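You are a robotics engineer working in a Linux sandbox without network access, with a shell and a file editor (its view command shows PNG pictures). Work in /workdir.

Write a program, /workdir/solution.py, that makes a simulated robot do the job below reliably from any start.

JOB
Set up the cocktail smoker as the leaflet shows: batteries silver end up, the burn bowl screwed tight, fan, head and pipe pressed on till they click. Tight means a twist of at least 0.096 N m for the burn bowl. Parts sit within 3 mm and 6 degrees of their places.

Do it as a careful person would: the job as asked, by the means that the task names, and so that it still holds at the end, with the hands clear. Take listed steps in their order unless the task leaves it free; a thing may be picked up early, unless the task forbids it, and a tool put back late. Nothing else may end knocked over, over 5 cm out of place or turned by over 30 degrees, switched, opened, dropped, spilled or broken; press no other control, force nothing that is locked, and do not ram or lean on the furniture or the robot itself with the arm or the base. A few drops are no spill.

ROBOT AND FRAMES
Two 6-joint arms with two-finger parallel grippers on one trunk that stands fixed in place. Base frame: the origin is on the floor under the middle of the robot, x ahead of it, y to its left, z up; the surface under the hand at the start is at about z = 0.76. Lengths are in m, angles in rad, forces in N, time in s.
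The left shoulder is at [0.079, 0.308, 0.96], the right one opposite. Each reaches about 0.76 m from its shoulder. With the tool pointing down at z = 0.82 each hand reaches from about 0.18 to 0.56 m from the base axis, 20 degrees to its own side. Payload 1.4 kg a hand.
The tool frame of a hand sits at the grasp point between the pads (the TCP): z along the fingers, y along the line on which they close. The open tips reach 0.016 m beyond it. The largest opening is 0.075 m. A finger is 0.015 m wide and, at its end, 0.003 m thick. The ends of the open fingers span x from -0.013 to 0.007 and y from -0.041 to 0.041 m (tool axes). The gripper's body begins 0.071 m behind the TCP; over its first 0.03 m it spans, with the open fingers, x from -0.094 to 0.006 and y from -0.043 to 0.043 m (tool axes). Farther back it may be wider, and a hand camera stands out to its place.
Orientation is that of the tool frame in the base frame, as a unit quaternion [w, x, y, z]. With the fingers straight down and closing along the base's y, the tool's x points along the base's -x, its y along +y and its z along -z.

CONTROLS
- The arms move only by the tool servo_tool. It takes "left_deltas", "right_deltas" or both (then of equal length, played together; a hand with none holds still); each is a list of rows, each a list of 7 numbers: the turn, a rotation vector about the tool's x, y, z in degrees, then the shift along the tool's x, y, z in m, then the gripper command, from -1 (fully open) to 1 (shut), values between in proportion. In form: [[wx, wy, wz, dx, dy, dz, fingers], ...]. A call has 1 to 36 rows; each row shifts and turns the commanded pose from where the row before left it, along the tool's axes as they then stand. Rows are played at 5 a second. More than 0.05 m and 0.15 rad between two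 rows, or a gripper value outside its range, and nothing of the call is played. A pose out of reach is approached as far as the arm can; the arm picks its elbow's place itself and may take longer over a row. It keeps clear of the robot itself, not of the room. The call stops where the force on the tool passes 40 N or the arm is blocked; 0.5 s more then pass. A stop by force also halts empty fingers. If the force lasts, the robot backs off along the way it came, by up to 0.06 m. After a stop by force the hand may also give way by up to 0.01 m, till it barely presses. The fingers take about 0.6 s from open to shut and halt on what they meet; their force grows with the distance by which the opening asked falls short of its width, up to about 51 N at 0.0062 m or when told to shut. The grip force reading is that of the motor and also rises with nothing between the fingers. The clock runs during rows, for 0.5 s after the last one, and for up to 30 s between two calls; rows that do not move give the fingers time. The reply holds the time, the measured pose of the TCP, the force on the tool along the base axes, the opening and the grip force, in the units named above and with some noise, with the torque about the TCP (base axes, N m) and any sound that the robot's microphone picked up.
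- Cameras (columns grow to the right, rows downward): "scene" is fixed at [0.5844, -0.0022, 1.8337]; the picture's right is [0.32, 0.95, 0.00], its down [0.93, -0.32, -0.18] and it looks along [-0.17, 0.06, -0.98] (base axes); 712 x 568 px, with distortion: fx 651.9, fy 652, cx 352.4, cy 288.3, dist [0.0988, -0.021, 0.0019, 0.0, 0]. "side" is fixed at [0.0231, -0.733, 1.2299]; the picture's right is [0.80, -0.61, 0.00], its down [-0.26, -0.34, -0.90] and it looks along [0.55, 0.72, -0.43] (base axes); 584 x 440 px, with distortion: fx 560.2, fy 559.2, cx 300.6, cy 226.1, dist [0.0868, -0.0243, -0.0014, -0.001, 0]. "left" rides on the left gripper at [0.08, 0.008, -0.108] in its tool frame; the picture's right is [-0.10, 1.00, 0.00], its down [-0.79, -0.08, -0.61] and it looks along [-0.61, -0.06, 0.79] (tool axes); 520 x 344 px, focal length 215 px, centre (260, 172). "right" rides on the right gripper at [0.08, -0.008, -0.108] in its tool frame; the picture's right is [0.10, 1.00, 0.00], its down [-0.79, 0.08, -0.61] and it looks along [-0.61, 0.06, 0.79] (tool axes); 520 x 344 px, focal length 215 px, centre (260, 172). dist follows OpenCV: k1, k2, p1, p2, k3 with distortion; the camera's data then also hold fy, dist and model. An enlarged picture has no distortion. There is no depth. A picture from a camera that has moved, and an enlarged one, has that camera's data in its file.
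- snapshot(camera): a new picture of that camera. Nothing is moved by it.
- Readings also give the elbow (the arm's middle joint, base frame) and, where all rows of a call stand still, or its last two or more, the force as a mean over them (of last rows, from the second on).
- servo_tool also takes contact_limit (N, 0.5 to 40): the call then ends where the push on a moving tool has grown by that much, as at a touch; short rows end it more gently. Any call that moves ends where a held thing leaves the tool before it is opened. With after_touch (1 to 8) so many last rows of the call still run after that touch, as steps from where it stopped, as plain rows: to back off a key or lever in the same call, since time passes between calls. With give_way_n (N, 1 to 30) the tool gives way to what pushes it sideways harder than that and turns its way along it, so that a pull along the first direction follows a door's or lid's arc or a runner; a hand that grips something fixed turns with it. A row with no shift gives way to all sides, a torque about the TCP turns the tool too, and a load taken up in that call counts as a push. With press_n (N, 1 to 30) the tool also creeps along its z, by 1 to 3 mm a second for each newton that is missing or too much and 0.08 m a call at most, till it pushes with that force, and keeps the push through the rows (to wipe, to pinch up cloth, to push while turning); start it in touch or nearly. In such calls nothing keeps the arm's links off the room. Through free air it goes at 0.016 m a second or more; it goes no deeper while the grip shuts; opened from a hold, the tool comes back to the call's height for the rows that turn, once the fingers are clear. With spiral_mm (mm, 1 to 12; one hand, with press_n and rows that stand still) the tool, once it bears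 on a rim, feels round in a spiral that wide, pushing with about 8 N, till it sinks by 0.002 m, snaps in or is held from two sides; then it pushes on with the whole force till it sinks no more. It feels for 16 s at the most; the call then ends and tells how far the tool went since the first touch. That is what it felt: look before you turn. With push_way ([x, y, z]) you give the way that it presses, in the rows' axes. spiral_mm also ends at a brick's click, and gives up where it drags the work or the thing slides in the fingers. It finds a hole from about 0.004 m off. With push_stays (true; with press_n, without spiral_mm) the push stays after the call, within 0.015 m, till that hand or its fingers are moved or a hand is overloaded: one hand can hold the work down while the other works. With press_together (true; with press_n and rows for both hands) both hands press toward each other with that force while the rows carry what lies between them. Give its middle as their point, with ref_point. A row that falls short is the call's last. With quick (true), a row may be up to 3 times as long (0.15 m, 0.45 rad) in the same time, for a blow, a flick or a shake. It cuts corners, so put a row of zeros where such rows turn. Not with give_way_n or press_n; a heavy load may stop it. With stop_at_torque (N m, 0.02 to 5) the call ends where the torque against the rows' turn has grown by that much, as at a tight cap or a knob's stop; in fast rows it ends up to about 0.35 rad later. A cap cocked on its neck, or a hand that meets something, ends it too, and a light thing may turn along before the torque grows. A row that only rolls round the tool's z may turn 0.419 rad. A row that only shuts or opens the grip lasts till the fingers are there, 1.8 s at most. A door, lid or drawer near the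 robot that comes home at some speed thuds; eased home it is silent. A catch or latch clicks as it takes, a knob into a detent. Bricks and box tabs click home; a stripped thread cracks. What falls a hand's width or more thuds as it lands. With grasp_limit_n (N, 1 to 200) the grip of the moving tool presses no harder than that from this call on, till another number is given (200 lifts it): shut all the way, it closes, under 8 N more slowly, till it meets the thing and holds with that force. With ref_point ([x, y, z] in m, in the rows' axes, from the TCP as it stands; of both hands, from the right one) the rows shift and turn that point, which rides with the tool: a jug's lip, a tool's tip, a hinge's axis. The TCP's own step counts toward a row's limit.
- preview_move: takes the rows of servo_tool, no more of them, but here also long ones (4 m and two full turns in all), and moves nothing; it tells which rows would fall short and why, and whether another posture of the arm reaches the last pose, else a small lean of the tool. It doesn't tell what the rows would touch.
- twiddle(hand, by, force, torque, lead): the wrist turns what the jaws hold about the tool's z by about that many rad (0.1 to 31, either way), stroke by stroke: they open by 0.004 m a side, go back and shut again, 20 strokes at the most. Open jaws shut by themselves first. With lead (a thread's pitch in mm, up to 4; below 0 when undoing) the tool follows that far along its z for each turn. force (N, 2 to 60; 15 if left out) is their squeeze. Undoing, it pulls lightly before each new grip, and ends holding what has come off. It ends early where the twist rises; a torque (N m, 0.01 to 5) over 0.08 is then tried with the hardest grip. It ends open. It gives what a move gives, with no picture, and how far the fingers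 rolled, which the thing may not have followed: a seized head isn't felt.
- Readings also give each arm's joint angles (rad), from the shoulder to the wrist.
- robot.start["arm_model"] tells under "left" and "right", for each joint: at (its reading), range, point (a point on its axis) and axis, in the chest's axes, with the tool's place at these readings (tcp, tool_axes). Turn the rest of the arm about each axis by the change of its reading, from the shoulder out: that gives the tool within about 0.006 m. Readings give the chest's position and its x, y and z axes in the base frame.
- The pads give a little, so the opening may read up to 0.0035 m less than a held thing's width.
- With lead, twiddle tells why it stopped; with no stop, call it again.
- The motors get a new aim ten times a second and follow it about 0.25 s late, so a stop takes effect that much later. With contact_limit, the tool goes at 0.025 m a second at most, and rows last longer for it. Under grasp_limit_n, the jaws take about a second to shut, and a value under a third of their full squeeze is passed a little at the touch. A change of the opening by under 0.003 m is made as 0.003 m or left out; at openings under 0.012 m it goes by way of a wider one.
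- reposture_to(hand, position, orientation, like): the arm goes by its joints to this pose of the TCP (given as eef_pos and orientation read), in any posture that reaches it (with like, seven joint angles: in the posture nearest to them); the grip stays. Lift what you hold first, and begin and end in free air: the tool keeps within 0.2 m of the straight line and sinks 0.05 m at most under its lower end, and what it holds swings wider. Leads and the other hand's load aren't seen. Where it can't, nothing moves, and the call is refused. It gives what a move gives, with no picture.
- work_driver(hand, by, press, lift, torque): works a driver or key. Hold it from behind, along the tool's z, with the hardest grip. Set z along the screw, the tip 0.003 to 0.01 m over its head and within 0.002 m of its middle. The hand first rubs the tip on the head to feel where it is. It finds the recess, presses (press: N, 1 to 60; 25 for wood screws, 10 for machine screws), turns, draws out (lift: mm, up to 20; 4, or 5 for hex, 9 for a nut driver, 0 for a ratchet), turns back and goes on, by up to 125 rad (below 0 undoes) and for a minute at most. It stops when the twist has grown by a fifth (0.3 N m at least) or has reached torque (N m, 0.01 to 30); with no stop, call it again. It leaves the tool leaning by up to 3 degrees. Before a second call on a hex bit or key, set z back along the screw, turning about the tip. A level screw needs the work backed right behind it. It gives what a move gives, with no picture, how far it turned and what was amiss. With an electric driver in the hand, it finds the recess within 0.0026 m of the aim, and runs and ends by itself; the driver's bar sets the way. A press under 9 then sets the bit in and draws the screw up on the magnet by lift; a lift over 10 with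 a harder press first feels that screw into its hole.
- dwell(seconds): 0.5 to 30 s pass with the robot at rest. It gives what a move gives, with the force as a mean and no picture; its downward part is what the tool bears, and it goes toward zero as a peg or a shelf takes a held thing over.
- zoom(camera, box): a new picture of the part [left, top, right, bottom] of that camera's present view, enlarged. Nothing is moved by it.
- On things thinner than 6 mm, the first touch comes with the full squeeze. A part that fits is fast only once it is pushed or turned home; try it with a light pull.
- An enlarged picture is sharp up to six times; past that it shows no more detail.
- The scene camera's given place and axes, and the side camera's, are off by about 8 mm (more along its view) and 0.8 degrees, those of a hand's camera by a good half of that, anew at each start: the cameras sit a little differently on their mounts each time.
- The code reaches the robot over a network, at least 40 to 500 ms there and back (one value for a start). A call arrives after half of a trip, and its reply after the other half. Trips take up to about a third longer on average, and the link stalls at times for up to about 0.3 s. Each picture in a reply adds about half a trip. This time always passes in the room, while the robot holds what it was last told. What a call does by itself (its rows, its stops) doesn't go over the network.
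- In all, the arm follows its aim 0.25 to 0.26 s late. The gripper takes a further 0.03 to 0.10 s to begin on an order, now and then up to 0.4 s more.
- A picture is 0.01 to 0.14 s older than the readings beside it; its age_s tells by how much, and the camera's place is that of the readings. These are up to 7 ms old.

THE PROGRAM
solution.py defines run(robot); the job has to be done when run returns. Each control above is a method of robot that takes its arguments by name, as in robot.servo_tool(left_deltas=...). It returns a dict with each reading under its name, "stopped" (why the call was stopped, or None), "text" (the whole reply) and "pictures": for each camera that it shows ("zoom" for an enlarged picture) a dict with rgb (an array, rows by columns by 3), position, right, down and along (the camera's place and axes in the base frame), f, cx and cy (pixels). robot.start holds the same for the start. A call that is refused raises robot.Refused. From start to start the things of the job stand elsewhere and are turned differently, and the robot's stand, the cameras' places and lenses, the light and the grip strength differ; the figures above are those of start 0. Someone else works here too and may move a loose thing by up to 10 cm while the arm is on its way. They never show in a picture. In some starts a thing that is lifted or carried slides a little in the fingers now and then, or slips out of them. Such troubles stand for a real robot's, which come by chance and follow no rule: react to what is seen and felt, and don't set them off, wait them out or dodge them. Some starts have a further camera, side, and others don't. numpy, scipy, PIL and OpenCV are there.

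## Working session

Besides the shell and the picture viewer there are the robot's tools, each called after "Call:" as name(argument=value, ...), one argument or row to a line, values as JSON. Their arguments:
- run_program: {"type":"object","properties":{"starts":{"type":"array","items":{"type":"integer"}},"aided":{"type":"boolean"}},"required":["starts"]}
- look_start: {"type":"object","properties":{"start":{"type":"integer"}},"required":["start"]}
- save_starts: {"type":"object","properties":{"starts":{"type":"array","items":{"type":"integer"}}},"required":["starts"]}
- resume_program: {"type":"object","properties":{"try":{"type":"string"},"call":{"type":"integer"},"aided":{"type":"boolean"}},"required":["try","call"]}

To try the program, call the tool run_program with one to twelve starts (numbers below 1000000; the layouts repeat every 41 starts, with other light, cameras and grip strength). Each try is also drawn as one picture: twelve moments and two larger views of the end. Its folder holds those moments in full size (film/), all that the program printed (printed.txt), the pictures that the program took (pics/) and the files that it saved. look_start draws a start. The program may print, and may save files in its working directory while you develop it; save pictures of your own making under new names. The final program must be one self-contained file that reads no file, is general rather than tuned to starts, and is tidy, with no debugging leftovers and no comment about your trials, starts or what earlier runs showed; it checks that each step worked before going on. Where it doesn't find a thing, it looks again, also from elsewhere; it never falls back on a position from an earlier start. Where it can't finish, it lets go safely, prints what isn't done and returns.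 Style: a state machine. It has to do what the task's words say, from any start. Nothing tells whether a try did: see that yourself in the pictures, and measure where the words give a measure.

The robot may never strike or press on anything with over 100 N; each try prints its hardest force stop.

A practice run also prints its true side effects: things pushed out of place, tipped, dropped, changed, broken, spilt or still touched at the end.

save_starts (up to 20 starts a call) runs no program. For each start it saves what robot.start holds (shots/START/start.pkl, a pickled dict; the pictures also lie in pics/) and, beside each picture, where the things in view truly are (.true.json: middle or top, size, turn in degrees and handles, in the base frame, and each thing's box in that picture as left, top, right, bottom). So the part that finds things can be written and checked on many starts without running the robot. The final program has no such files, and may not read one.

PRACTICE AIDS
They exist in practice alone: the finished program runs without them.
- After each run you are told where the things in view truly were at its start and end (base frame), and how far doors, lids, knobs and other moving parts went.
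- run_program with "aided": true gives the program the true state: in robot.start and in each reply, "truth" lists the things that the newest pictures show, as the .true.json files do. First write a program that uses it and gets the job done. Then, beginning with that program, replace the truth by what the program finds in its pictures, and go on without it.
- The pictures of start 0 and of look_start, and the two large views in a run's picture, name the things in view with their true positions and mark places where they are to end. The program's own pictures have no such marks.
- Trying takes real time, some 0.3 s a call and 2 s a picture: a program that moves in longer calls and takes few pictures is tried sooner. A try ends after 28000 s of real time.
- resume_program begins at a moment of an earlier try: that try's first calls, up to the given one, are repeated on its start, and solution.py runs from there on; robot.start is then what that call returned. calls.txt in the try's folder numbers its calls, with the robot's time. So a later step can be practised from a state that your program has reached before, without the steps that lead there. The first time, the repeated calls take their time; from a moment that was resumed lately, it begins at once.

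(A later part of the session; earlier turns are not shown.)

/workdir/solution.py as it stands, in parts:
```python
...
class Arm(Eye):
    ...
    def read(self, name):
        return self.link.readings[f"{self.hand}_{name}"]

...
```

```bash
cd /workdir && sed -n 2030,2346p solution.py
```

```text
        return State.FIND

    def approach(self):
        """Plans the grips, and finds the part exactly on the way down to it."""
        self.plan = Planner(self.room, self.name, self.goal, self.failed).best()
        P, pick, untouched = self.places[self.name], self.plan.pick, self.name in self.untouched
        if self.plan.cost == np.inf:
            return State.LOST
        self.arm = arm = self.plan.arm
        if gap(self.other.tool, pick)[0] < 0.25:
            self.room.park(self.other)
        arm.opening = min(span(self.name, inv(P) @ pick) + 18, OPEN)
        lies, slack = abs(P[2, 2]) < 0.7, 0.7 if untouched else 4
        starts = [backed(pick, self.rise(pick, P) + up) for up in (0.025, 0.055, 0.085, 0.115)]
        self.room.travel(arm, max(starts, key=lambda T: min(self.showing(T, P), 0.6)))
        if (self.part.keyed or not untouched) and self.reconsider(slack):
            return State.APPROACH
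        for reach in (0.02, 0.005):
            middle, seen = apply(P, self.shape.middle), self.sighted(arm, self.name, [P], reach, slack)
            if seen is None and reach > 0.01 and self.visits[State.LOST]:
                seen = self.sighted(arm, self.name, [P], 2 * reach, slack)
            if seen is None or untouched and abs(apply(seen, self.shape.middle)[2] - middle[2]) > 0.013:
                self.failed.append(pick)
                return State.LOST
            yaw, slide = yaw_of(seen @ inv(P)), apply(seen, self.shape.middle) - middle
            change = moved(turned(UPRIGHT, rz(yaw * (lies or self.part.keyed)), middle), slide)
            self.relocate(change)
            self.places[self.name] = P = moved(turned(P, rz(yaw), middle), slide)
            pick = change @ pick
            if reach > 0.01:
                arm.glide(backed(pick, self.rise(pick, P)), 0.5)
            if self.showing(arm.tool, P) < 0.45:
                break
        self.plan = self.plan._replace(pick=pick)
        return State.GRASP

    def grasp(self):
        """Takes hold of the part and lifts it. Where it is cramped, the fingers come down less widely open."""
        arm, P, pick = self.arm, self.places[self.name], self.plan.pick
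        if self.name not in self.untouched:
            openings = np.minimum(span(self.name, inv(P) @ pick) + np.array([18, 12, 7]), OPEN)
            arm.opening = max(openings, key=lambda wide: min(self.room.gauge(arm, wide, [self.name])(pick) / MM, 6) + wide / 10)
        self.untouched.discard(self.name)
        if not self.close_on(arm, pick, P, 0 if upright(P) else 0.004):
            self.failed.append(pick)
            arm.glide(backed(arm.tool, self.rise(arm.tool, P)), 0.3)
            return State.APPROACH
        arm.load, arm.bare = self.name, arm.sag
        del self.places[self.name]
        T = moved(arm.tool, self.part.lift * MM * UP)
        arm.glide(T, 0.25)
        arm.weigh(T)
        return State.CHOOSE

    def hand_over(self):
        """Holds the part out, and has the other hand find it and take it."""
        giver, taker, G, again = self.arm, self.plan.taker, self.plan.grip, self.visits[State.HAND_OVER] % 2 == 0
        self.room.park(taker)
        self.room.travel(giver, self.plan.meeting @ inv(giver.hold))
        taker.opening, guesses = self.part.width + 14, self.pivoted(*(7, 16, 28, 40)[:4 if again else 2])
        for reach, back, margin in ((0.035, 45, 0.055) if again else (0.02, 60, 0.04), (0.006, 30, 0.015)):
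            self.room.travel(taker, guesses[0] @ G @ shift(0, 0, -back), margin)
            guesses = [self.sighted(taker, self.name, guesses, reach, 3)]
            if guesses[0] is None:
                return State.PUT_DOWN if again else State.HAND_OVER
            P = guesses[0]
            giver.hold = inv(giver.tool) @ P
            if taker.slack(ik(taker.hand, P @ G)) < 0.03:
                return State.SWAP
        if not self.close_on(taker, P @ G, P):
            taker.glide(taker.tool @ shift(0, 0, -40), 0.3)
            return State.HAND_OVER if self.visits[State.HAND_OVER] % 4 else State.PUT_DOWN
        giver.unload()
        self.arm, taker.load, taker.bare = taker, self.name, taker.sag
        giver.grip(giver.width + 15)
        giver.glide(giver.tool @ shift(0, 0, -50), 0.3)
        return State.CHOOSE

    def carry(self):
        """Brings the part over its place. The free hand moves once more if the way to a far better view is then clear."""
        part = self.part
        tools = [self.tool_for(self.goal @ shift(0, 0, height)) for height in (part.sink + part.over, part.sink / 2)]
        self.watch(tools, 0.15 if self.visits[State.CARRY] == 1 else -1)
        self.room.travel(self.arm, tools[0])
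        self.watch(tools, 0.8)
        self.sight.boards.clear()
        return State.ALIGN

    def align(self):
        """Measures the held part against the board, and corrects until it hangs just over its entry.

        If it has met the entry's edge more than once, it is tried a little to one side after another.
        """
        arm, was = self.arm, self.places["board"]
        if not self.follow_board():
            del self.places["board"]
            return State.FIND
        if gap(was, self.places["board"])[0] > 0.02:
            return State.CARRY
        tries = self.visits[State.INSERT]
        entry = self.goal @ shift(*rz(2.4 * tries) @ [self.part.seek * np.sqrt(max(tries - 1, 0)), 0, self.part.sink + 7])
        for turn in range(5):
            P = self.measure(*[([self.held], 0.005), (self.pivoted(7), 0.01), (self.pivoted(16, 28), 0.02)][turn == 0:])
            if P is None:
                return State.CARRY if self.visits[State.CARRY] % 2 else State.PUT_DOWN
            arm.hold = inv(arm.tool) @ P
            T = self.tool_for(entry)
            if arm.slack(ik(arm.hand, T)) < 0.05:
                return State.SWAP if self.name == "pipe" else State.PUT_DOWN
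            near = np.linalg.norm((P - entry)[:2, 3]) < (0.25 + 0.14 * self.part.play + 0.2 * turn) * MM
            if turn and near and gap(arm.tool, T)[1] < 0.01 * self.part.play:
                break
            if gap(arm.tool, T)[0] > 0.005:
                arm.glide(T, 0.3)
            if not arm.settle(T, arm.hold[:3, 3], 0.8 * MM):
                arm.glide(moved(T, 0.012 * UP), 0.3)
        return State.INSERT

    def insert(self):
        """Lowers the part until it bears lightly, and lifts it again if it has met the entry's edge."""
        arm, part = self.arm, self.part
        arm.lower((self.height - max(part.sink - 6.5, 0)) * MM, 0.012, 0 if part.fall else 2)
        self.sight.boards.clear()
        if self.name == "bowl":
            return State.THREAD
        if self.caught():
            arm.glide(moved(arm.tool, max(part.sink + 10 - self.height, 12) * MM * UP), 0.2)
            return State.ALIGN if self.visits[State.INSERT] % 3 else State.CARRY
        if part.sink > 6.5:
            arm.glide(self.tool_for(self.goal), 0.12)
        return State.PRESS if part.push else State.RELEASE

    def press(self):
        """Presses the held part home. The fan and the pipe, which might topple, are set anew if they haven't clicked."""
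        self.bear_down(self.tool_for(self.goal), PAD, self.part.push)
        if self.name in ("fan", "pipe") and not self.clicked and self.visits[State.PRESS] < 3:
            self.arm.glide(self.tool_for(self.goal @ shift(0, 0, self.part.sink + self.part.over)), 0.12)
            self.arm.anchor()
            return State.ALIGN
        return State.RELEASE

    def thread(self):
        """Turns the bowl, bearing down lightly, so that its thread catches. From then on it is gripped lower down."""
        arm, end = self.arm, self.free_arc()[1]
        arm.follow([arm.joints, *self.round_bowl(-0.1, end, 5)], 0.6, force=2)
        if self.offset()[2] > 6.5:
            arm.follow(self.round_bowl(end, 0, 8), 0.8)
            arm.glide(moved(arm.tool, 0.012 * UP), 0.2)
            return State.ALIGN
        arm.bare, arm.hold = arm.sag, inv(side_grip(apply(self.goal, 7 * MM * UP), self.plan.put[:3, :3])) @ self.goal
        arm.unload()
        self.arc = self.free_arc()
        self.places[self.name] = self.goal
        return State.SCREW

    def screw(self):
        """One long stroke, with a grip so light that it slips before the thread can strip."""
        if not self.regrip(self.arc[0], 18):
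            return State.RECENTRE
        return State.TIGHTEN if self.stroke(*self.arc, 1.1, 0.1) else State.SCREW

    def tighten(self):
        """One short, firmer stroke. The bowl is tight once three in a row have met the twist."""
        angle = min(self.arc[0], 0.3)
        if not self.regrip(angle, 26):
            return State.RECENTRE
        self.twists = self.twists + 1 if self.stroke(angle, angle - 0.5, 0.8, TWIST) else 0
        return (State.SCREW, State.TIGHTEN, State.TIGHTEN, State.RELEASE)[self.twists]

    def recentre(self):
        """Lifts the open fingers off the bowl and sets them round it anew."""
        arm, self.twists = self.arm, self.twists % 3
        arm.grip(self.part.width + 18)
        arm.glide(moved(arm.tool, 0.03 * UP), 0.3)
        arm.glide(moved(self.tool_for(self.goal), 0.035 * UP), 0.6)
        self.sight.boards.clear()
        self.follow_board()
        arm.glide(self.tool_for(self.goal), 0.3)
        return State.TIGHTEN if self.twists else State.SCREW

    def release(self):
        """Lets go. Inside the glass the fingers close again once the ice is down, or their backs would lift the glass."""
        self.let_go(self.goal, *((3, -10) if self.name == "ice" else [8]))
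        return State.CHECK

    def check(self):
        """Measures the part in its place. If it stands proud it is pressed again; if it is askew it is set anew.

        If the ice lies too high, the glass is checked once more.
        """
        part = self.part
        self.arm.grip(OPEN)
        self.sight.boards.clear()
        seat = self.goal @ shift(0, 0, -part.fall)
        P = self.measure(([seat], 0.008))
        if P is None:
            leans = 0 * UP, *circle(0.14, 6)[0], *circle(0.3, 6)[0]
            perches = [seat @ shift(0, 0, part.sink) @ pose(rot(lean)) for lean in leans]
            P = seat if self.clicked else self.measure((perches, 0.02))
        if P is None:
            return State.LOST
        x, y, z = (inv(seat) @ P)[:3, 3] / MM
        askew = np.hypot(x, y) > part.play + 1 or P[2, 2] < np.cos(0.09) and self.name != "ice"
        if self.name == "bowl":
            if z > part.play:
                return State.RECENTRE
        elif not self.clicked and (askew or z > (part.sink + 0.5 if part.crown else part.play)):
            self.places[self.name] = P
            return State.APPROACH
        elif part.crown and (z > part.play or part.clicks and not self.clicked and self.visits[State.POKE] < 3):
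            return State.POKE
        if part.clicks and (askew or not self.clicked):
            self.flaws.append(f"{self.name} ({'it has clicked, but sits askew' if askew else 'no click was heard'})")
        self.sight.landmark = LANDMARKS.get(self.name, self.sight.landmark)
        self.places[self.todo.pop(0)] = seat
        self.visits, self.failed, self.misses, self.link.heard = Counter(), [], [], ""
        if part.fall and z > 1.5:
            self.todo.insert(0, part.base)
            return State.CHECK
        return State.CHOOSE

    def poke(self):
        """Presses the part home with the tips of the shut fingers."""
        arm, part = self.arm, self.part
        self.follow_board()
        self.places[self.name] = self.goal
        crown = apply(self.goal, np.array(part.crown) * MM)
        tilts = np.radians(np.arange(10, 56, 5))
        tools = np.array([pose(tool_axes(bearing(arm.hand, crown), tilt), crown) @ pose(p=-TIP) for tilt in tilts])
        T = tools[(strain(arm, tools, 0.02) + 5 * tilts).argmin()]
        arm.opening = 0.0
        self.room.travel(arm, moved(T, 0.03 * UP), 0.01)
        arm.glide(moved(T, 0.01 * UP), 0.3)
        arm.settle(moved(T, 0.01 * UP), TIP, MM)
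        arm.lower(0.008, 0.012, 2)
        self.bear_down(T, TIP, HARDEST if part.push > 10 else 10)
        arm.glide(moved(arm.tool, 0.03 * UP), 0.3)
        return State.CHECK

    def lost(self):
        """The part isn't where it was thought to be, or has left the fingers. At times it is sought off its holder."""
        arm = self.arm
        if arm.load:
            print(f"The {self.name} has left the fingers.")
            self.last_held[self.name] = self.held
            arm.unload()
            arm.glide(moved(arm.tool, 0.03 * UP), 0.5)
        if self.name in self.places:
            self.misses.append(apply(self.places[self.name], self.shape.middle))
        self.untouched.discard(self.name)
        if not self.visits[State.GRASP] and self.visits[State.LOST] % 3 != 2:
            self.untouched.add(self.name)
        for name in self.layouts(self.name)[0]:
            self.places.pop(name, None)
        return State.FIND

    def back_off(self):
        """An arm was stopped on its way, so the things on the table are looked for anew, and other grips are tried."""
        for arm in self.arms.values():
            arm.glide(moved(arm.tool, 0.03 * UP + 0.03 * unit(shoulder(arm.hand) - arm.tool[:3, 3])), 0.4)
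        if self.arm.load and self.visits[State.BACK_OFF] % 2 == 0:
            return State.PUT_DOWN
        if self.plan.arm:
            self.failed.append(self.plan.pick)
        for name in self.untouched & set(self.todo):
            for member in self.layouts(name)[0]:
                self.places.pop(member, None)
        return State.FIND

    def swap(self):
        """The part sits so in the fingers that this hand can't put it in place, so the other hand is to take it."""
        self.plan = Planner(self.room, self.name, self.goal, []).swapped(self.arm, self.other)
        return State.CHOOSE

    def put_down(self):
        """Sets the held part on a free spot of the table, from where it can be gripped afresh."""
        self.room.park(self.other)
        arm, bodies, width = self.arm, self.room.bodies(self.arm).values(), round(self.arm.width + 11)
        rests = [UPRIGHT] * (self.name != "pipe") + TUMBLED.get(self.name, [])
        radius = np.linalg.norm(self.shape.box[1, :2])
        spots, rim = corners(np.arange(0.36 + radius, 0.6, 0.03), np.arange(-0.36, 0.37, 0.04), [TABLE]), circle(radius, 12)[0]
        rooms = [min(self.room.clearance(np.vstack([rim, rim / 2]) + spot + 0.008 * UP, bodies), 0.045)
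                 - 0.05 * np.linalg.norm(spot - arm.tool[:3, 3]) for spot in spots]
        spots = spots[np.argsort(rooms)[::-max(self.visits[State.PUT_DOWN], 1)][:8]]
        places = np.array([pose(rz(yaw), spot) @ rest for spot, yaw, rest in product(spots, HEADINGS, rests)])
        drops = np.maximum(0.006 - headroom(hand_skin(width), places @ inv(arm.hold)), 0)
        tools = moved(places @ inv(arm.hold), drops[:, None] * UP)
        costs = strain(arm, tools, 0.03, self.room.gauge(arm, width)) + 300 * drops - 5 * places[:, 2, 2]
        best = costs.argmin()
        if costs[best] == np.inf:
            raise Blocked
        self.room.travel(arm, moved(tools[best], 0.02 * UP))
        arm.lower(arm.tool[2, 3] - tools[best, 2, 3], 0.02, 2)
        self.let_go(places[best], 10)
        arm.glide(arm.tool @ shift(0, 0, -40), 0.25)
        return State.CHOOSE

    def give_up(self):
        if self.arm.load:
            with suppress(Slipped, Blocked, self.link.robot.Refused):
                self.put_down()
        return State.FINISH

    def finish(self):
        for arm in (self.arm, self.other):
            with suppress(Slipped, Blocked, self.link.robot.Refused):
                if not arm.load and arm.opening == 0:
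                    arm.grip(arm.width + 10)
                    arm.glide(backed(arm.tool, 0.03), 0.3)
                self.room.park(arm)
        undone = self.flaws + self.todo
        print("Not done: " + ", ".join(undone) if undone else "The smoker is set up.")
        return State.DONE


def run(robot):
    Job(robot).run()
```

```bash
cd /workdir && python - <<'E'
import ast,re,collections
s=open('solution.py').read()
t=ast.parse(s)
names=set()
for n in ast.walk(t):
    if isinstance(n,(ast.FunctionDef,ast.ClassDef)): names.add(n.name)
    if isinstance(n,ast.Name) and isinstance(n.ctx,ast.Store): names.add(n.id)
    if isinstance(n,ast.Attribute) and isinstance(n.ctx,ast.Store): names.add(n.attr)
    if isinstance(n,ast.alias): names.add((n.asname or n.name).split('.')[0])
c=collections.Counter(re.findall(r'\w+',s))
print([n for n in names if c[n]<2 and c[n.upper()]<1])
E
cp solution.py old/final_057.py; md5sum solution.py; free -m; ps aux --sort=-rss | head -5; df -h /workdir | tail -1
```

```text
[]
23d07472cff41cb81e30fdcf92434dec  solution.py
               total        used        free      shared  buff/cache   available
Mem:            3983         380        3499          13         351        3602
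Swap:              0           0           0
USER       PID %CPU %MEM    VSZ   RSS TTY      STAT START   TIME COMMAND
root         1  0.4  0.3  65304 13260 ?        S<Ll Jan04   0:44 /process_api --firecracker-init --addr 0.0.0.0:2024 --max-ws-buffer-size 32768 --block-local-connections --log-vsock-port 5002 --control-vsock-port 5001 --listen-vsock-port 2024 --tcp-readiness-only --auth-required
agent     2429  0.0  0.1   5772  4780 ?        Ss   Jan04   0:00 bash /dev/fd/3
agent     4140  0.0  0.1   7112  4240 ?        R    01:35   0:00 ps aux --sort=-rss
/dev/vda        252G  5.2G   76G   7% /
```

Call:
run_program(
  starts=[30,31,32,33,34,35,36,37,38,39],
)

```text
start 30: the program ran to its end; ended at 1300 s after 763 calls; force stops 1, the hardest at 40 N; side effects: none; picture: runs/057_start30/film.png
truly, at the start (base frame, m): battery middle [0.524, -0.068, 0.799], turned -82.0 degrees; battery middle [0.531, -0.119, 0.799], turned -82.0 degrees; oak pellet middle [0.538, -0.171, 0.789], turned -82.0 degrees; rocks glass middle [0.36, 0.307, 0.792], turned -95.0 degrees; ice ball middle [0.43, 0.348, 0.783], turned -86.0 degrees; smoke dome middle [0.539, 0.42, 0.825], turned -109.0 degrees; fan wheel middle [0.453, -0.089, 0.767], turned -104.0 degrees; smoker head middle [0.404, -0.197, 0.782], turned -88.0 degrees; burn bowl middle [0.395, -0.299, 0.773], turned -84.0 degrees; smoke pipe middle [0.709, -0.202, 0.815], turned 111.0 degrees; saucer middle [0.304, -0.765, 0.93], turned -174.0 degrees; smoker board middle [0.523, 0.115, 0.806], turned -84.0 degrees; top left island unit drawer middle [0.058, -0.72, 0.783], slid to 0.0 (shut 0.0, open 0.475); ice mould middle [0.43, 0.348, 0.765], turned -86.0 degrees; parts holder middle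 [0.531, -0.119, 0.774], turned -82.0 degrees; hibiscus bottle middle [0.601, -0.609, 0.793], turned 9.0 degrees
truly, at the end (base frame, m): battery middle [0.539, 0.053, 0.829], turned -85.0 degrees; battery middle [0.518, 0.051, 0.829], turned -76.0 degrees; oak pellet middle [0.533, 0.015, 0.891], turned -54.0 degrees; rocks glass middle [0.515, 0.176, 0.812], turned -107.0 degrees; ice ball middle [0.519, 0.178, 0.81], turned -109.0 degrees; smoke dome middle [0.516, 0.176, 0.845], turned -123.0 degrees; fan wheel middle [0.532, 0.021, 0.849], turned -113.0 degrees; smoker head middle [0.53, 0.033, 0.857], turned -84.0 degrees; burn bowl middle [0.532, 0.015, 0.877], turned 143.0 degrees; smoke pipe middle [0.522, 0.116, 0.904], turned -84.0 degrees; saucer middle [0.304, -0.765, 0.93], turned -174.0 degrees; shot glass middle [0.122, -0.796, 0.95], turned -174.0 degrees; ice mould middle [0.43, 0.348, 0.765], turned -86.0 degrees; top left island unit drawer middle [0.058, -0.72, 0.783], slid to 0.0 (shut 0.0, open 0.475)
truly, parts that move: top left island unit drawer slides from 0 (shut) to 475 (open) mm: 0 at the start, 0 to 0 on the way, 0 at the end
The smoker is set up.

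start 31: the program ran to its end; ended at 1200 s after 703 calls; force stops 0; side effects: none; picture: runs/057_start31/film.png
truly, at the start (base frame, m): battery middle [0.532, -0.268, 0.799], turned -90.0 degrees; battery middle [0.532, -0.32, 0.799], turned -90.0 degrees; oak pellet middle [0.531, -0.372, 0.789], turned -90.0 degrees; rocks glass middle [0.499, 0.233, 0.792], turned -88.0 degrees; ice ball middle [0.606, 0.174, 0.783], turned -99.0 degrees; smoke dome middle [0.66, 0.281, 0.825], turned -70.0 degrees; fan wheel middle [0.393, -0.149, 0.767], turned -60.0 degrees; smoker head middle [0.425, -0.35, 0.782], turned -111.0 degrees; burn bowl middle [0.348, -0.267, 0.773], turned -100.0 degrees; smoke pipe middle [0.685, -0.364, 0.815], turned 48.0 degrees; parts holder middle [0.532, -0.32, 0.774], turned -90.0 degrees; smoker board middle [0.554, -0.02, 0.806], turned -96.0 degrees; ice mould middle [0.606, 0.174, 0.765], turned -99.0 degrees
truly, at the end (base frame, m): battery middle [0.558, -0.084, 0.829], turned -61.0 degrees; battery middle [0.537, -0.082, 0.829], turned -75.0 degrees; oak pellet middle [0.544, -0.121, 0.891], turned -65.0 degrees; rocks glass middle [0.561, 0.041, 0.812], turned -114.0 degrees; ice ball middle [0.562, 0.041, 0.81], turned -116.0 degrees; smoke dome middle [0.56, 0.041, 0.845], turned -98.0 degrees; fan wheel middle [0.544, -0.114, 0.849], turned -78.0 degrees; smoker head middle [0.546, -0.102, 0.857], turned -96.0 degrees; burn bowl middle [0.544, -0.12, 0.877], turned 73.0 degrees; smoke pipe middle [0.554, -0.019, 0.905], turned -95.0 degrees; saucer middle [0.147, -0.83, 0.93], turned 174.0 degrees
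The smoker is set up.

start 32: the program ran to its end; ended at 1303 s after 748 calls; force stops 0; side effects: none; picture: runs/057_start32/film.png
truly, at the start (base frame, m): battery middle [0.521, -0.133, 0.799], turned -86.0 degrees; battery middle [0.524, -0.185, 0.799], turned -86.0 degrees; oak pellet middle [0.528, -0.237, 0.789], turned -86.0 degrees; rocks glass middle [0.358, 0.256, 0.792], turned -62.0 degrees; ice ball middle [0.469, 0.429, 0.783], turned -67.0 degrees; smoke dome middle [0.617, 0.399, 0.825], turned -67.0 degrees; fan wheel middle [0.409, -0.059, 0.767], turned -82.0 degrees; smoker head middle [0.418, -0.211, 0.782], turned -102.0 degrees; burn bowl middle [0.355, -0.299, 0.773], turned -88.0 degrees; smoke pipe middle [0.626, -0.242, 0.815], turned 105.0 degrees; smoker board middle [0.519, 0.081, 0.806], turned -87.0 degrees; saucer middle [0.252, -0.785, 0.93], turned -177.0 degrees; leaflet middle [0.687, 0.08, 0.905], turned -89.0 degrees; hibiscus bottle middle [0.557, -0.646, 0.793], turned 6.0 degrees; ice mould middle [0.469, 0.429, 0.765], turned -67.0 degrees; top left island unit drawer middle [0.008, -0.726, 0.783], slid to 0.0 (shut 0.0, open 0.475)
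truly, at the end (base frame, m): battery middle [0.531, 0.018, 0.829], turned -69.0 degrees; battery middle [0.511, 0.018, 0.829], turned -64.0 degrees; oak pellet middle [0.524, -0.019, 0.89], turned -55.0 degrees; rocks glass middle [0.515, 0.142, 0.812], turned -82.0 degrees; ice ball middle [0.516, 0.143, 0.81], turned -107.0 degrees; smoke dome middle [0.514, 0.142, 0.845], turned -88.0 degrees; fan wheel middle [0.522, -0.013, 0.849], turned -74.0 degrees; smoker head middle [0.522, -0.001, 0.857], turned -88.0 degrees; burn bowl middle [0.523, -0.019, 0.876], turned 163.0 degrees; smoke pipe middle [0.518, 0.082, 0.905], turned -86.0 degrees; saucer middle [0.252, -0.785, 0.93], turned -177.0 degrees; ice mould middle [0.469, 0.429, 0.765], turned -67.0 degrees
truly, parts that move: top left island unit drawer slides from 0 (shut) to 475 (open) mm: 0 at the start, 0 to 0 on the way, 0 at the end
The smoker is set up.

start 33: the program ran to its end; ended at 1136 s after 705 calls; force stops 1, the hardest at 40 N; side effects: none; picture: runs/057_start33/film.png
truly, at the start (base frame, m): battery middle [0.491, -0.262, 0.799], turned -88.0 degrees; battery middle [0.492, -0.314, 0.799], turned -88.0 degrees; oak pellet middle [0.494, -0.365, 0.789], turned -88.0 degrees; rocks glass middle [0.452, 0.239, 0.792], turned -110.0 degrees; ice ball middle [0.447, 0.337, 0.783], turned -111.0 degrees; smoke dome middle [0.641, 0.279, 0.825], turned -107.0 degrees; fan wheel middle [0.36, -0.109, 0.767], turned -112.0 degrees; smoker head middle [0.393, -0.299, 0.782], turned -108.0 degrees; burn bowl middle [0.405, -0.39, 0.773], turned -79.0 degrees; smoke pipe middle [0.574, -0.328, 0.815], turned 86.0 degrees; saucer middle [0.149, -0.83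, 0.93], turned 176.0 degrees; smoker board middle [0.522, -0.004, 0.806], turned -94.0 degrees; hibiscus bottle middle [0.468, -0.73, 0.793], turned -1.0 degrees; parts holder middle [0.492, -0.314, 0.774], turned -88.0 degrees; top left island unit drawer middle [-0.086, -0.741, 0.783], slid to 0.0 (shut 0.0, open 0.475); leaflet middle [0.69, -0.02, 0.905], turned -93.0 degrees
truly, at the end (base frame, m): battery middle [0.527, -0.068, 0.829], turned -54.0 degrees; battery middle [0.508, -0.066, 0.829], turned -70.0 degrees; oak pellet middle [0.515, -0.104, 0.89], turned -61.0 degrees; rocks glass middle [0.526, 0.058, 0.812], turned -120.0 degrees; ice ball middle [0.527, 0.056, 0.81], turned -144.0 degrees; smoke dome middle [0.525, 0.057, 0.845], turned -131.0 degrees; fan wheel middle [0.516, -0.098, 0.849], turned -67.0 degrees; smoker head middle [0.517, -0.086, 0.857], turned -93.0 degrees; burn bowl middle [0.516, -0.104, 0.876], turned 112.0 degrees; smoke pipe middle [0.522, -0.003, 0.904], turned -94.0 degrees; ice mould middle [0.447, 0.337, 0.765], turned -111.0 degrees; saucer middle [0.149, -0.83, 0.93], turned 176.0 degrees
truly, parts that move: top left island unit drawer slides from 0 (shut) to 475 (open) mm: 0 at the start, 0 to 0 on the way, 0 at the end
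The glass has left the fingers.
The smoker is set up.

start 34: the program ran to its end; ended at 1227 s after 767 calls; force stops 0; side effects: none; picture: runs/057_start34/film.png
truly, at the start (base frame, m): battery middle [0.513, -0.244, 0.799], turned -97.0 degrees; battery middle [0.507, -0.296, 0.799], turned -97.0 degrees; oak pellet middle [0.501, -0.348, 0.789], turned -97.0 degrees; rocks glass middle [0.538, 0.199, 0.792], turned -88.0 degrees; ice ball middle [0.544, 0.367, 0.783], turned -125.0 degrees; smoke dome middle [0.654, 0.321, 0.825], turned -108.0 degrees; fan wheel middle [0.431, -0.198, 0.767], turned -85.0 degrees; smoker head middle [0.402, -0.292, 0.782], turned -124.0 degrees; burn bowl middle [0.346, -0.367, 0.773], turned -97.0 degrees; smoke pipe middle [0.609, -0.349, 0.815], turned 88.0 degrees; parts holder middle [0.507, -0.296, 0.774], turned -97.0 degrees; smoker board middle [0.546, 0.003, 0.806], turned -96.0 degrees; parts holder middle [0.609, -0.349, 0.791], turned -92.0 degrees
truly, at the end (base frame, m): battery middle [0.549, -0.06, 0.829], turned -76.0 degrees; battery middle [0.529, -0.058, 0.829], turned -75.0 degrees; oak pellet middle [0.535, -0.096, 0.891], turned -63.0 degrees; rocks glass middle [0.552, 0.066, 0.812], turned -115.0 degrees; ice ball middle [0.551, 0.065, 0.81], turned -151.0 degrees; smoke dome middle [0.551, 0.066, 0.845], turned -134.0 degrees; fan wheel middle [0.536, -0.09, 0.849], turned -34.0 degrees; smoker head middle [0.537, -0.078, 0.857], turned -95.0 degrees; burn bowl middle [0.536, -0.095, 0.877], turned 13.0 degrees; smoke pipe middle [0.546, 0.006, 0.905], turned -95.0 degrees; saucer middle [0.149, -0.811, 0.93], turned 174.0 degrees
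The bowl has left the fingers.
The smoker is set up.

start 35: the program ran to its end; ended at 1035 s after 706 calls; force stops 0; side effects: none; picture: runs/057_start35/film.png
truly, at the start (base frame, m): battery middle [0.577, -0.232, 0.799], turned -108.0 degrees; battery middle [0.561, -0.281, 0.799], turned -108.0 degrees; oak pellet middle [0.546, -0.331, 0.789], turned -108.0 degrees; rocks glass middle [0.409, 0.227, 0.792], turned -109.0 degrees; ice ball middle [0.541, 0.239, 0.783], turned -105.0 degrees; smoke dome middle [0.622, 0.368, 0.825], turned -54.0 degrees; fan wheel middle [0.442, -0.119, 0.767], turned -99.0 degrees; smoker head middle [0.399, -0.256, 0.782], turned -104.0 degrees; burn bowl middle [0.39, -0.331, 0.773], turned -95.0 degrees; smoke pipe middle [0.678, -0.271, 0.815], turned 105.0 degrees; parts holder middle [0.561, -0.281, 0.774], turned -108.0 degrees; smoker board middle [0.541, 0.058, 0.806], turned -88.0 degrees; ice mould middle [0.541, 0.239, 0.765], turned -105.0 degrees; parts holder middle [0.678, -0.271, 0.791], turned -75.0 degrees; leaflet middle [0.708, 0.062, 0.905], turned -92.0 degrees
truly, at the end (base frame, m): battery middle [0.552, -0.005, 0.829], turned -69.0 degrees; battery middle [0.532, -0.006, 0.829], turned -88.0 degrees; oak pellet middle [0.543, -0.043, 0.891], turned -77.0 degrees; rocks glass middle [0.538, 0.119, 0.812], turned -128.0 degrees; ice ball middle [0.539, 0.12, 0.81], turned -114.0 degrees; smoke dome middle [0.538, 0.12, 0.845], turned -74.0 degrees; fan wheel middle [0.543, -0.036, 0.849], turned -107.0 degrees; smoker head middle [0.543, -0.024, 0.857], turned -89.0 degrees; burn bowl middle [0.543, -0.042, 0.877], turned 125.0 degrees; smoke pipe middle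 [0.54, 0.06, 0.904], turned -88.0 degrees; saucer middle [0.252, -0.802, 0.93], turned -178.0 degrees; shot glass middle [0.067, -0.817, 0.95], turned -178.0 degrees
The smoker is set up.

start 36: the program ran to its end; ended at 1135 s after 719 calls; force stops 0; side effects: none; picture: runs/057_start36/film.png
truly, at the start (base frame, m): battery middle [0.564, -0.24, 0.799], turned -115.0 degrees; battery middle [0.542, -0.287, 0.799], turned -115.0 degrees; oak pellet middle [0.52, -0.334, 0.789], turned -115.0 degrees; rocks glass middle [0.491, 0.166, 0.792], turned -62.0 degrees; ice ball middle [0.519, 0.273, 0.783], turned -132.0 degrees; smoke dome middle [0.647, 0.274, 0.825], turned -104.0 degrees; fan wheel middle [0.429, -0.194, 0.767], turned -104.0 degrees; smoker head middle [0.373, -0.302, 0.782], turned -113.0 degrees; burn bowl middle [0.451, -0.432, 0.773], turned -127.0 degrees; smoke pipe middle [0.641, -0.394, 0.815], turned 82.0 degrees; parts holder middle [0.542, -0.287, 0.774], turned -115.0 degrees; smoker board middle [0.553, -0.037, 0.806], turned -96.0 degrees; parts holder middle [0.64, -0.394, 0.791], turned -98.0 degrees; ice mould middle [0.519, 0.273, 0.765], turned -132.0 degrees; leaflet middle [0.722, -0.065, 0.905], turned -99.0 degrees
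truly, at the end (base frame, m): battery middle [0.557, -0.101, 0.829], turned -78.0 degrees; battery middle [0.537, -0.099, 0.829], turned -92.0 degrees; oak pellet middle [0.544, -0.137, 0.891], turned -95.0 degrees; rocks glass middle [0.559, 0.024, 0.812], turned -68.0 degrees; ice ball middle [0.561, 0.024, 0.81], turned -159.0 degrees; smoke dome middle [0.559, 0.024, 0.845], turned -131.0 degrees; fan wheel middle [0.544, -0.131, 0.849], turned -74.0 degrees; smoker head middle [0.545, -0.119, 0.857], turned -96.0 degrees; burn bowl middle [0.543, -0.137, 0.877], turned 96.0 degrees; smoke pipe middle [0.553, -0.035, 0.904], turned -95.0 degrees
The smoker is set up.

start 37: the program ran to its end; ended at 1221 s after 672 calls; force stops 0; side effects: none; picture: runs/057_start37/film.png
truly, at the start (base frame, m): battery middle [0.516, -0.294, 0.799], turned -121.0 degrees; battery middle [0.489, -0.339, 0.799], turned -121.0 degrees; oak pellet middle [0.462, -0.383, 0.789], turned -121.0 degrees; rocks glass middle [0.432, 0.197, 0.792], turned -65.0 degrees; ice ball middle [0.4, 0.319, 0.783], turned -76.0 degrees; smoke dome middle [0.608, 0.262, 0.825], turned -71.0 degrees; fan wheel middle [0.372, -0.146, 0.767], turned -70.0 degrees; smoker head middle [0.381, -0.335, 0.782], turned -99.0 degrees; burn bowl middle [0.368, -0.411, 0.773], turned -101.0 degrees; smoke pipe middle [0.622, -0.371, 0.815], turned 71.0 degrees; smoker board middle [0.522, -0.021, 0.806], turned -96.0 degrees; hibiscus bottle middle [0.444, -0.744, 0.793], turned -3.0 degrees; parts holder middle [0.489, -0.339, 0.774], turned -121.0 degrees; ice mould middle [0.4, 0.319, 0.765], turned -76.0 degrees; top left island unit drawer middle [-0.111, -0.736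, 0.783], slid to 0.0 (shut 0.0, open 0.475); leaflet middle [0.696, -0.051, 0.905], turned -94.0 degrees
truly, at the end (base frame, m): battery middle [0.525, -0.085, 0.829], turned -87.0 degrees; battery middle [0.506, -0.082, 0.829], turned -99.0 degrees; oak pellet middle [0.512, -0.121, 0.89], turned -87.0 degrees; rocks glass middle [0.528, 0.041, 0.812], turned -93.0 degrees; ice ball middle [0.529, 0.041, 0.81], turned -103.0 degrees; smoke dome middle [0.528, 0.04, 0.845], turned -98.0 degrees; fan wheel middle [0.512, -0.114, 0.849], turned -34.0 degrees; smoker head middle [0.513, -0.102, 0.857], turned -95.0 degrees; burn bowl middle [0.512, -0.12, 0.876], turned 81.0 degrees; smoke pipe middle [0.521, -0.019, 0.904], turned -96.0 degrees; ice mould middle [0.4, 0.319, 0.765], turned -76.0 degrees; parts holder middle [0.487, -0.342, 0.774], turned -121.0 degrees; saucer middle [0.121, -0.833, 0.93], turned 174.0 degrees
truly, parts that move: top left island unit drawer slides from 0 (shut) to 475 (open) mm: 0 at the start, 0 to 0 on the way, 0 at the end
The smoker is set up.

start 38: the program ran to its end; ended at 1201 s after 752 calls; force stops 0; side effects: none; picture: runs/057_start38/film.png
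truly, at the start (base frame, m): battery middle [0.576, -0.127, 0.799], turned -95.0 degrees; battery middle [0.571, -0.179, 0.799], turned -95.0 degrees; oak pellet middle [0.567, -0.231, 0.789], turned -95.0 degrees; rocks glass middle [0.383, 0.306, 0.792], turned -75.0 degrees; ice ball middle [0.335, 0.395, 0.783], turned -84.0 degrees; smoke dome middle [0.596, 0.43, 0.825], turned -101.0 degrees; fan wheel middle [0.382, -0.108, 0.767], turned -82.0 degrees; smoker head middle [0.446, -0.198, 0.782], turned -82.0 degrees; burn bowl middle [0.457, -0.278, 0.773], turned -98.0 degrees; smoke pipe middle [0.664, -0.198, 0.815], turned 99.0 degrees; saucer middle [0.285, -0.773, 0.93], turned -174.0 degrees; smoker board middle [0.511, 0.105, 0.806], turned -84.0 degrees; top left island unit drawer middle [0.039, -0.725, 0.783], slid to 0.0 (shut 0.0, open 0.475); ice mould middle [0.335, 0.395, 0.765], turned -84.0 degrees; hibiscus bottle middle [0.583, -0.619, 0.793], turned 9.0 degrees; leaflet middle [0.688, 0.123, 0.905], turned -85.0 degrees
truly, at the end (base frame, m): battery middle [0.528, 0.043, 0.829], turned -63.0 degrees; battery middle [0.508, 0.041, 0.829], turned -76.0 degrees; oak pellet middle [0.522, 0.006, 0.89], turned -46.0 degrees; rocks glass middle [0.505, 0.167, 0.812], turned -89.0 degrees; ice ball middle [0.505, 0.165, 0.81], turned -127.0 degrees; smoke dome middle [0.506, 0.167, 0.845], turned -133.0 degrees; fan wheel middle [0.521, 0.012, 0.849], turned -77.0 degrees; smoker head middle [0.52, 0.024, 0.857], turned -84.0 degrees; burn bowl middle [0.522, 0.006, 0.876], turned 110.0 degrees; smoke pipe middle [0.512, 0.107, 0.904], turned -84.0 degrees; ice mould middle [0.335, 0.395, 0.765], turned -84.0 degrees; saucer middle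 [0.285, -0.773, 0.93], turned -174.0 degrees; shot glass middle [0.102, -0.801, 0.95], turned -174.0 degrees; top left island unit drawer middle [0.039, -0.725, 0.783], slid to 0.0 (shut 0.0, open 0.475)
truly, parts that move: top left island unit drawer slides from 0 (shut) to 475 (open) mm: 0 at the start, 0 to 0 on the way, 0 at the end
The smoker is set up.

start 39: the program ran to its end; ended at 1167 s after 715 calls; force stops 0; side effects: none; picture: runs/057_start39/film.png
truly, at the start (base frame, m): battery middle [0.564, -0.259, 0.799], turned -114.0 degrees; battery middle [0.543, -0.306, 0.799], turned -114.0 degrees; oak pellet middle [0.523, -0.354, 0.789], turned -114.0 degrees; rocks glass middle [0.529, 0.226, 0.792], turned -68.0 degrees; ice ball middle [0.442, 0.217, 0.783], turned -60.0 degrees; smoke dome middle [0.656, 0.323, 0.825], turned -87.0 degrees; fan wheel middle [0.356, -0.115, 0.767], turned -90.0 degrees; smoker head middle [0.44, -0.332, 0.782], turned -86.0 degrees; burn bowl middle [0.35, -0.308, 0.773], turned -96.0 degrees; smoke pipe middle [0.713, -0.327, 0.815], turned 64.0 degrees; saucer middle [0.173, -0.813, 0.93], turned 176.0 degrees; ice mould middle [0.442, 0.217, 0.765], turned -60.0 degrees; smoker board middle [0.54, 0.016, 0.806], turned -94.0 degrees; hibiscus bottle middle [0.492, -0.71, 0.793], turned -1.0 degrees; top left island unit drawer middle [-0.062, -0.725, 0.783], slid to 0.0 (shut 0.0, open 0.475); leaflet middle [0.702, 0.011, 0.905], turned -94.0 degrees
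truly, at the end (base frame, m): battery middle [0.545, -0.047, 0.829], turned -75.0 degrees; battery middle [0.525, -0.046, 0.829], turned -94.0 degrees; oak pellet middle [0.533, -0.084, 0.89], turned -86.0 degrees; rocks glass middle [0.543, 0.078, 0.812], turned -91.0 degrees; ice ball middle [0.545, 0.077, 0.81], turned -74.0 degrees; smoke dome middle [0.544, 0.078, 0.845], turned -110.0 degrees; fan wheel middle [0.533, -0.078, 0.849], turned -110.0 degrees; smoker head middle [0.534, -0.066, 0.857], turned -94.0 degrees; burn bowl middle [0.533, -0.084, 0.876], turned 141.0 degrees; smoke pipe middle [0.539, 0.018, 0.905], turned -94.0 degrees; saucer middle [0.173, -0.813, 0.93], turned 176.0 degrees
truly, parts that move: top left island unit drawer slides from 0 (shut) to 475 (open) mm: 0 at the start, 0 to 0 on the way, 0 at the end
The smoker is set up.
```

```bash
cd /workdir && md5sum solution.py old/final_057.py && cat tools/seq.py && ls runs/057_start30 runs/057_start30/film && head -5 runs/057_start30/calls.txt && for s in 30 33; do echo == $s; grep -n -i -E "stop|force" runs/057_start$s/calls.txt | head -30; cat runs/057_start$s/printed.txt; done
```

```text
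23d07472cff41cb81e30fdcf92434dec  solution.py
23d07472cff41cb81e30fdcf92434dec  old/final_057.py
import sys,re
for r in sys.argv[1:]:
    L=[l.split() for l in open(f'runs/{r}/calls.txt')]
    s=''.join({'servo_tool':'m','zoom':'z','snapshot':'S'}.get(l[3],'?') for l in L)
    out=[]
    for m in re.finditer(r'z{9}',s): out.append(f"ov@{m.start()+1}(t{L[m.start()][1]})")
    print(r,len(s),' '.join(out))
    print('   ',re.sub(r'(m|z)\1{2,}',lambda m:f"{m[1]}{len(m[0])}",s))
runs/057_start30:
calls.txt
film
film.png
pics
printed.txt
solution.py

runs/057_start30/film:
00_0s.png
01_59s.png
02_82s.png
03_172s.png
04_242s.png
05_303s.png
06_425s.png
07_526s.png
08_736s.png
09_1012s.png
10_1122s.png
11_1300s.png
1 3.0 s servo_tool
2 7.0 s servo_tool
3 7.2 s zoom
4 7.6 s zoom
5 8.0 s zoom
== 30
The smoker is set up.
== 33
The glass has left the fingers.
The smoker is set up.
```

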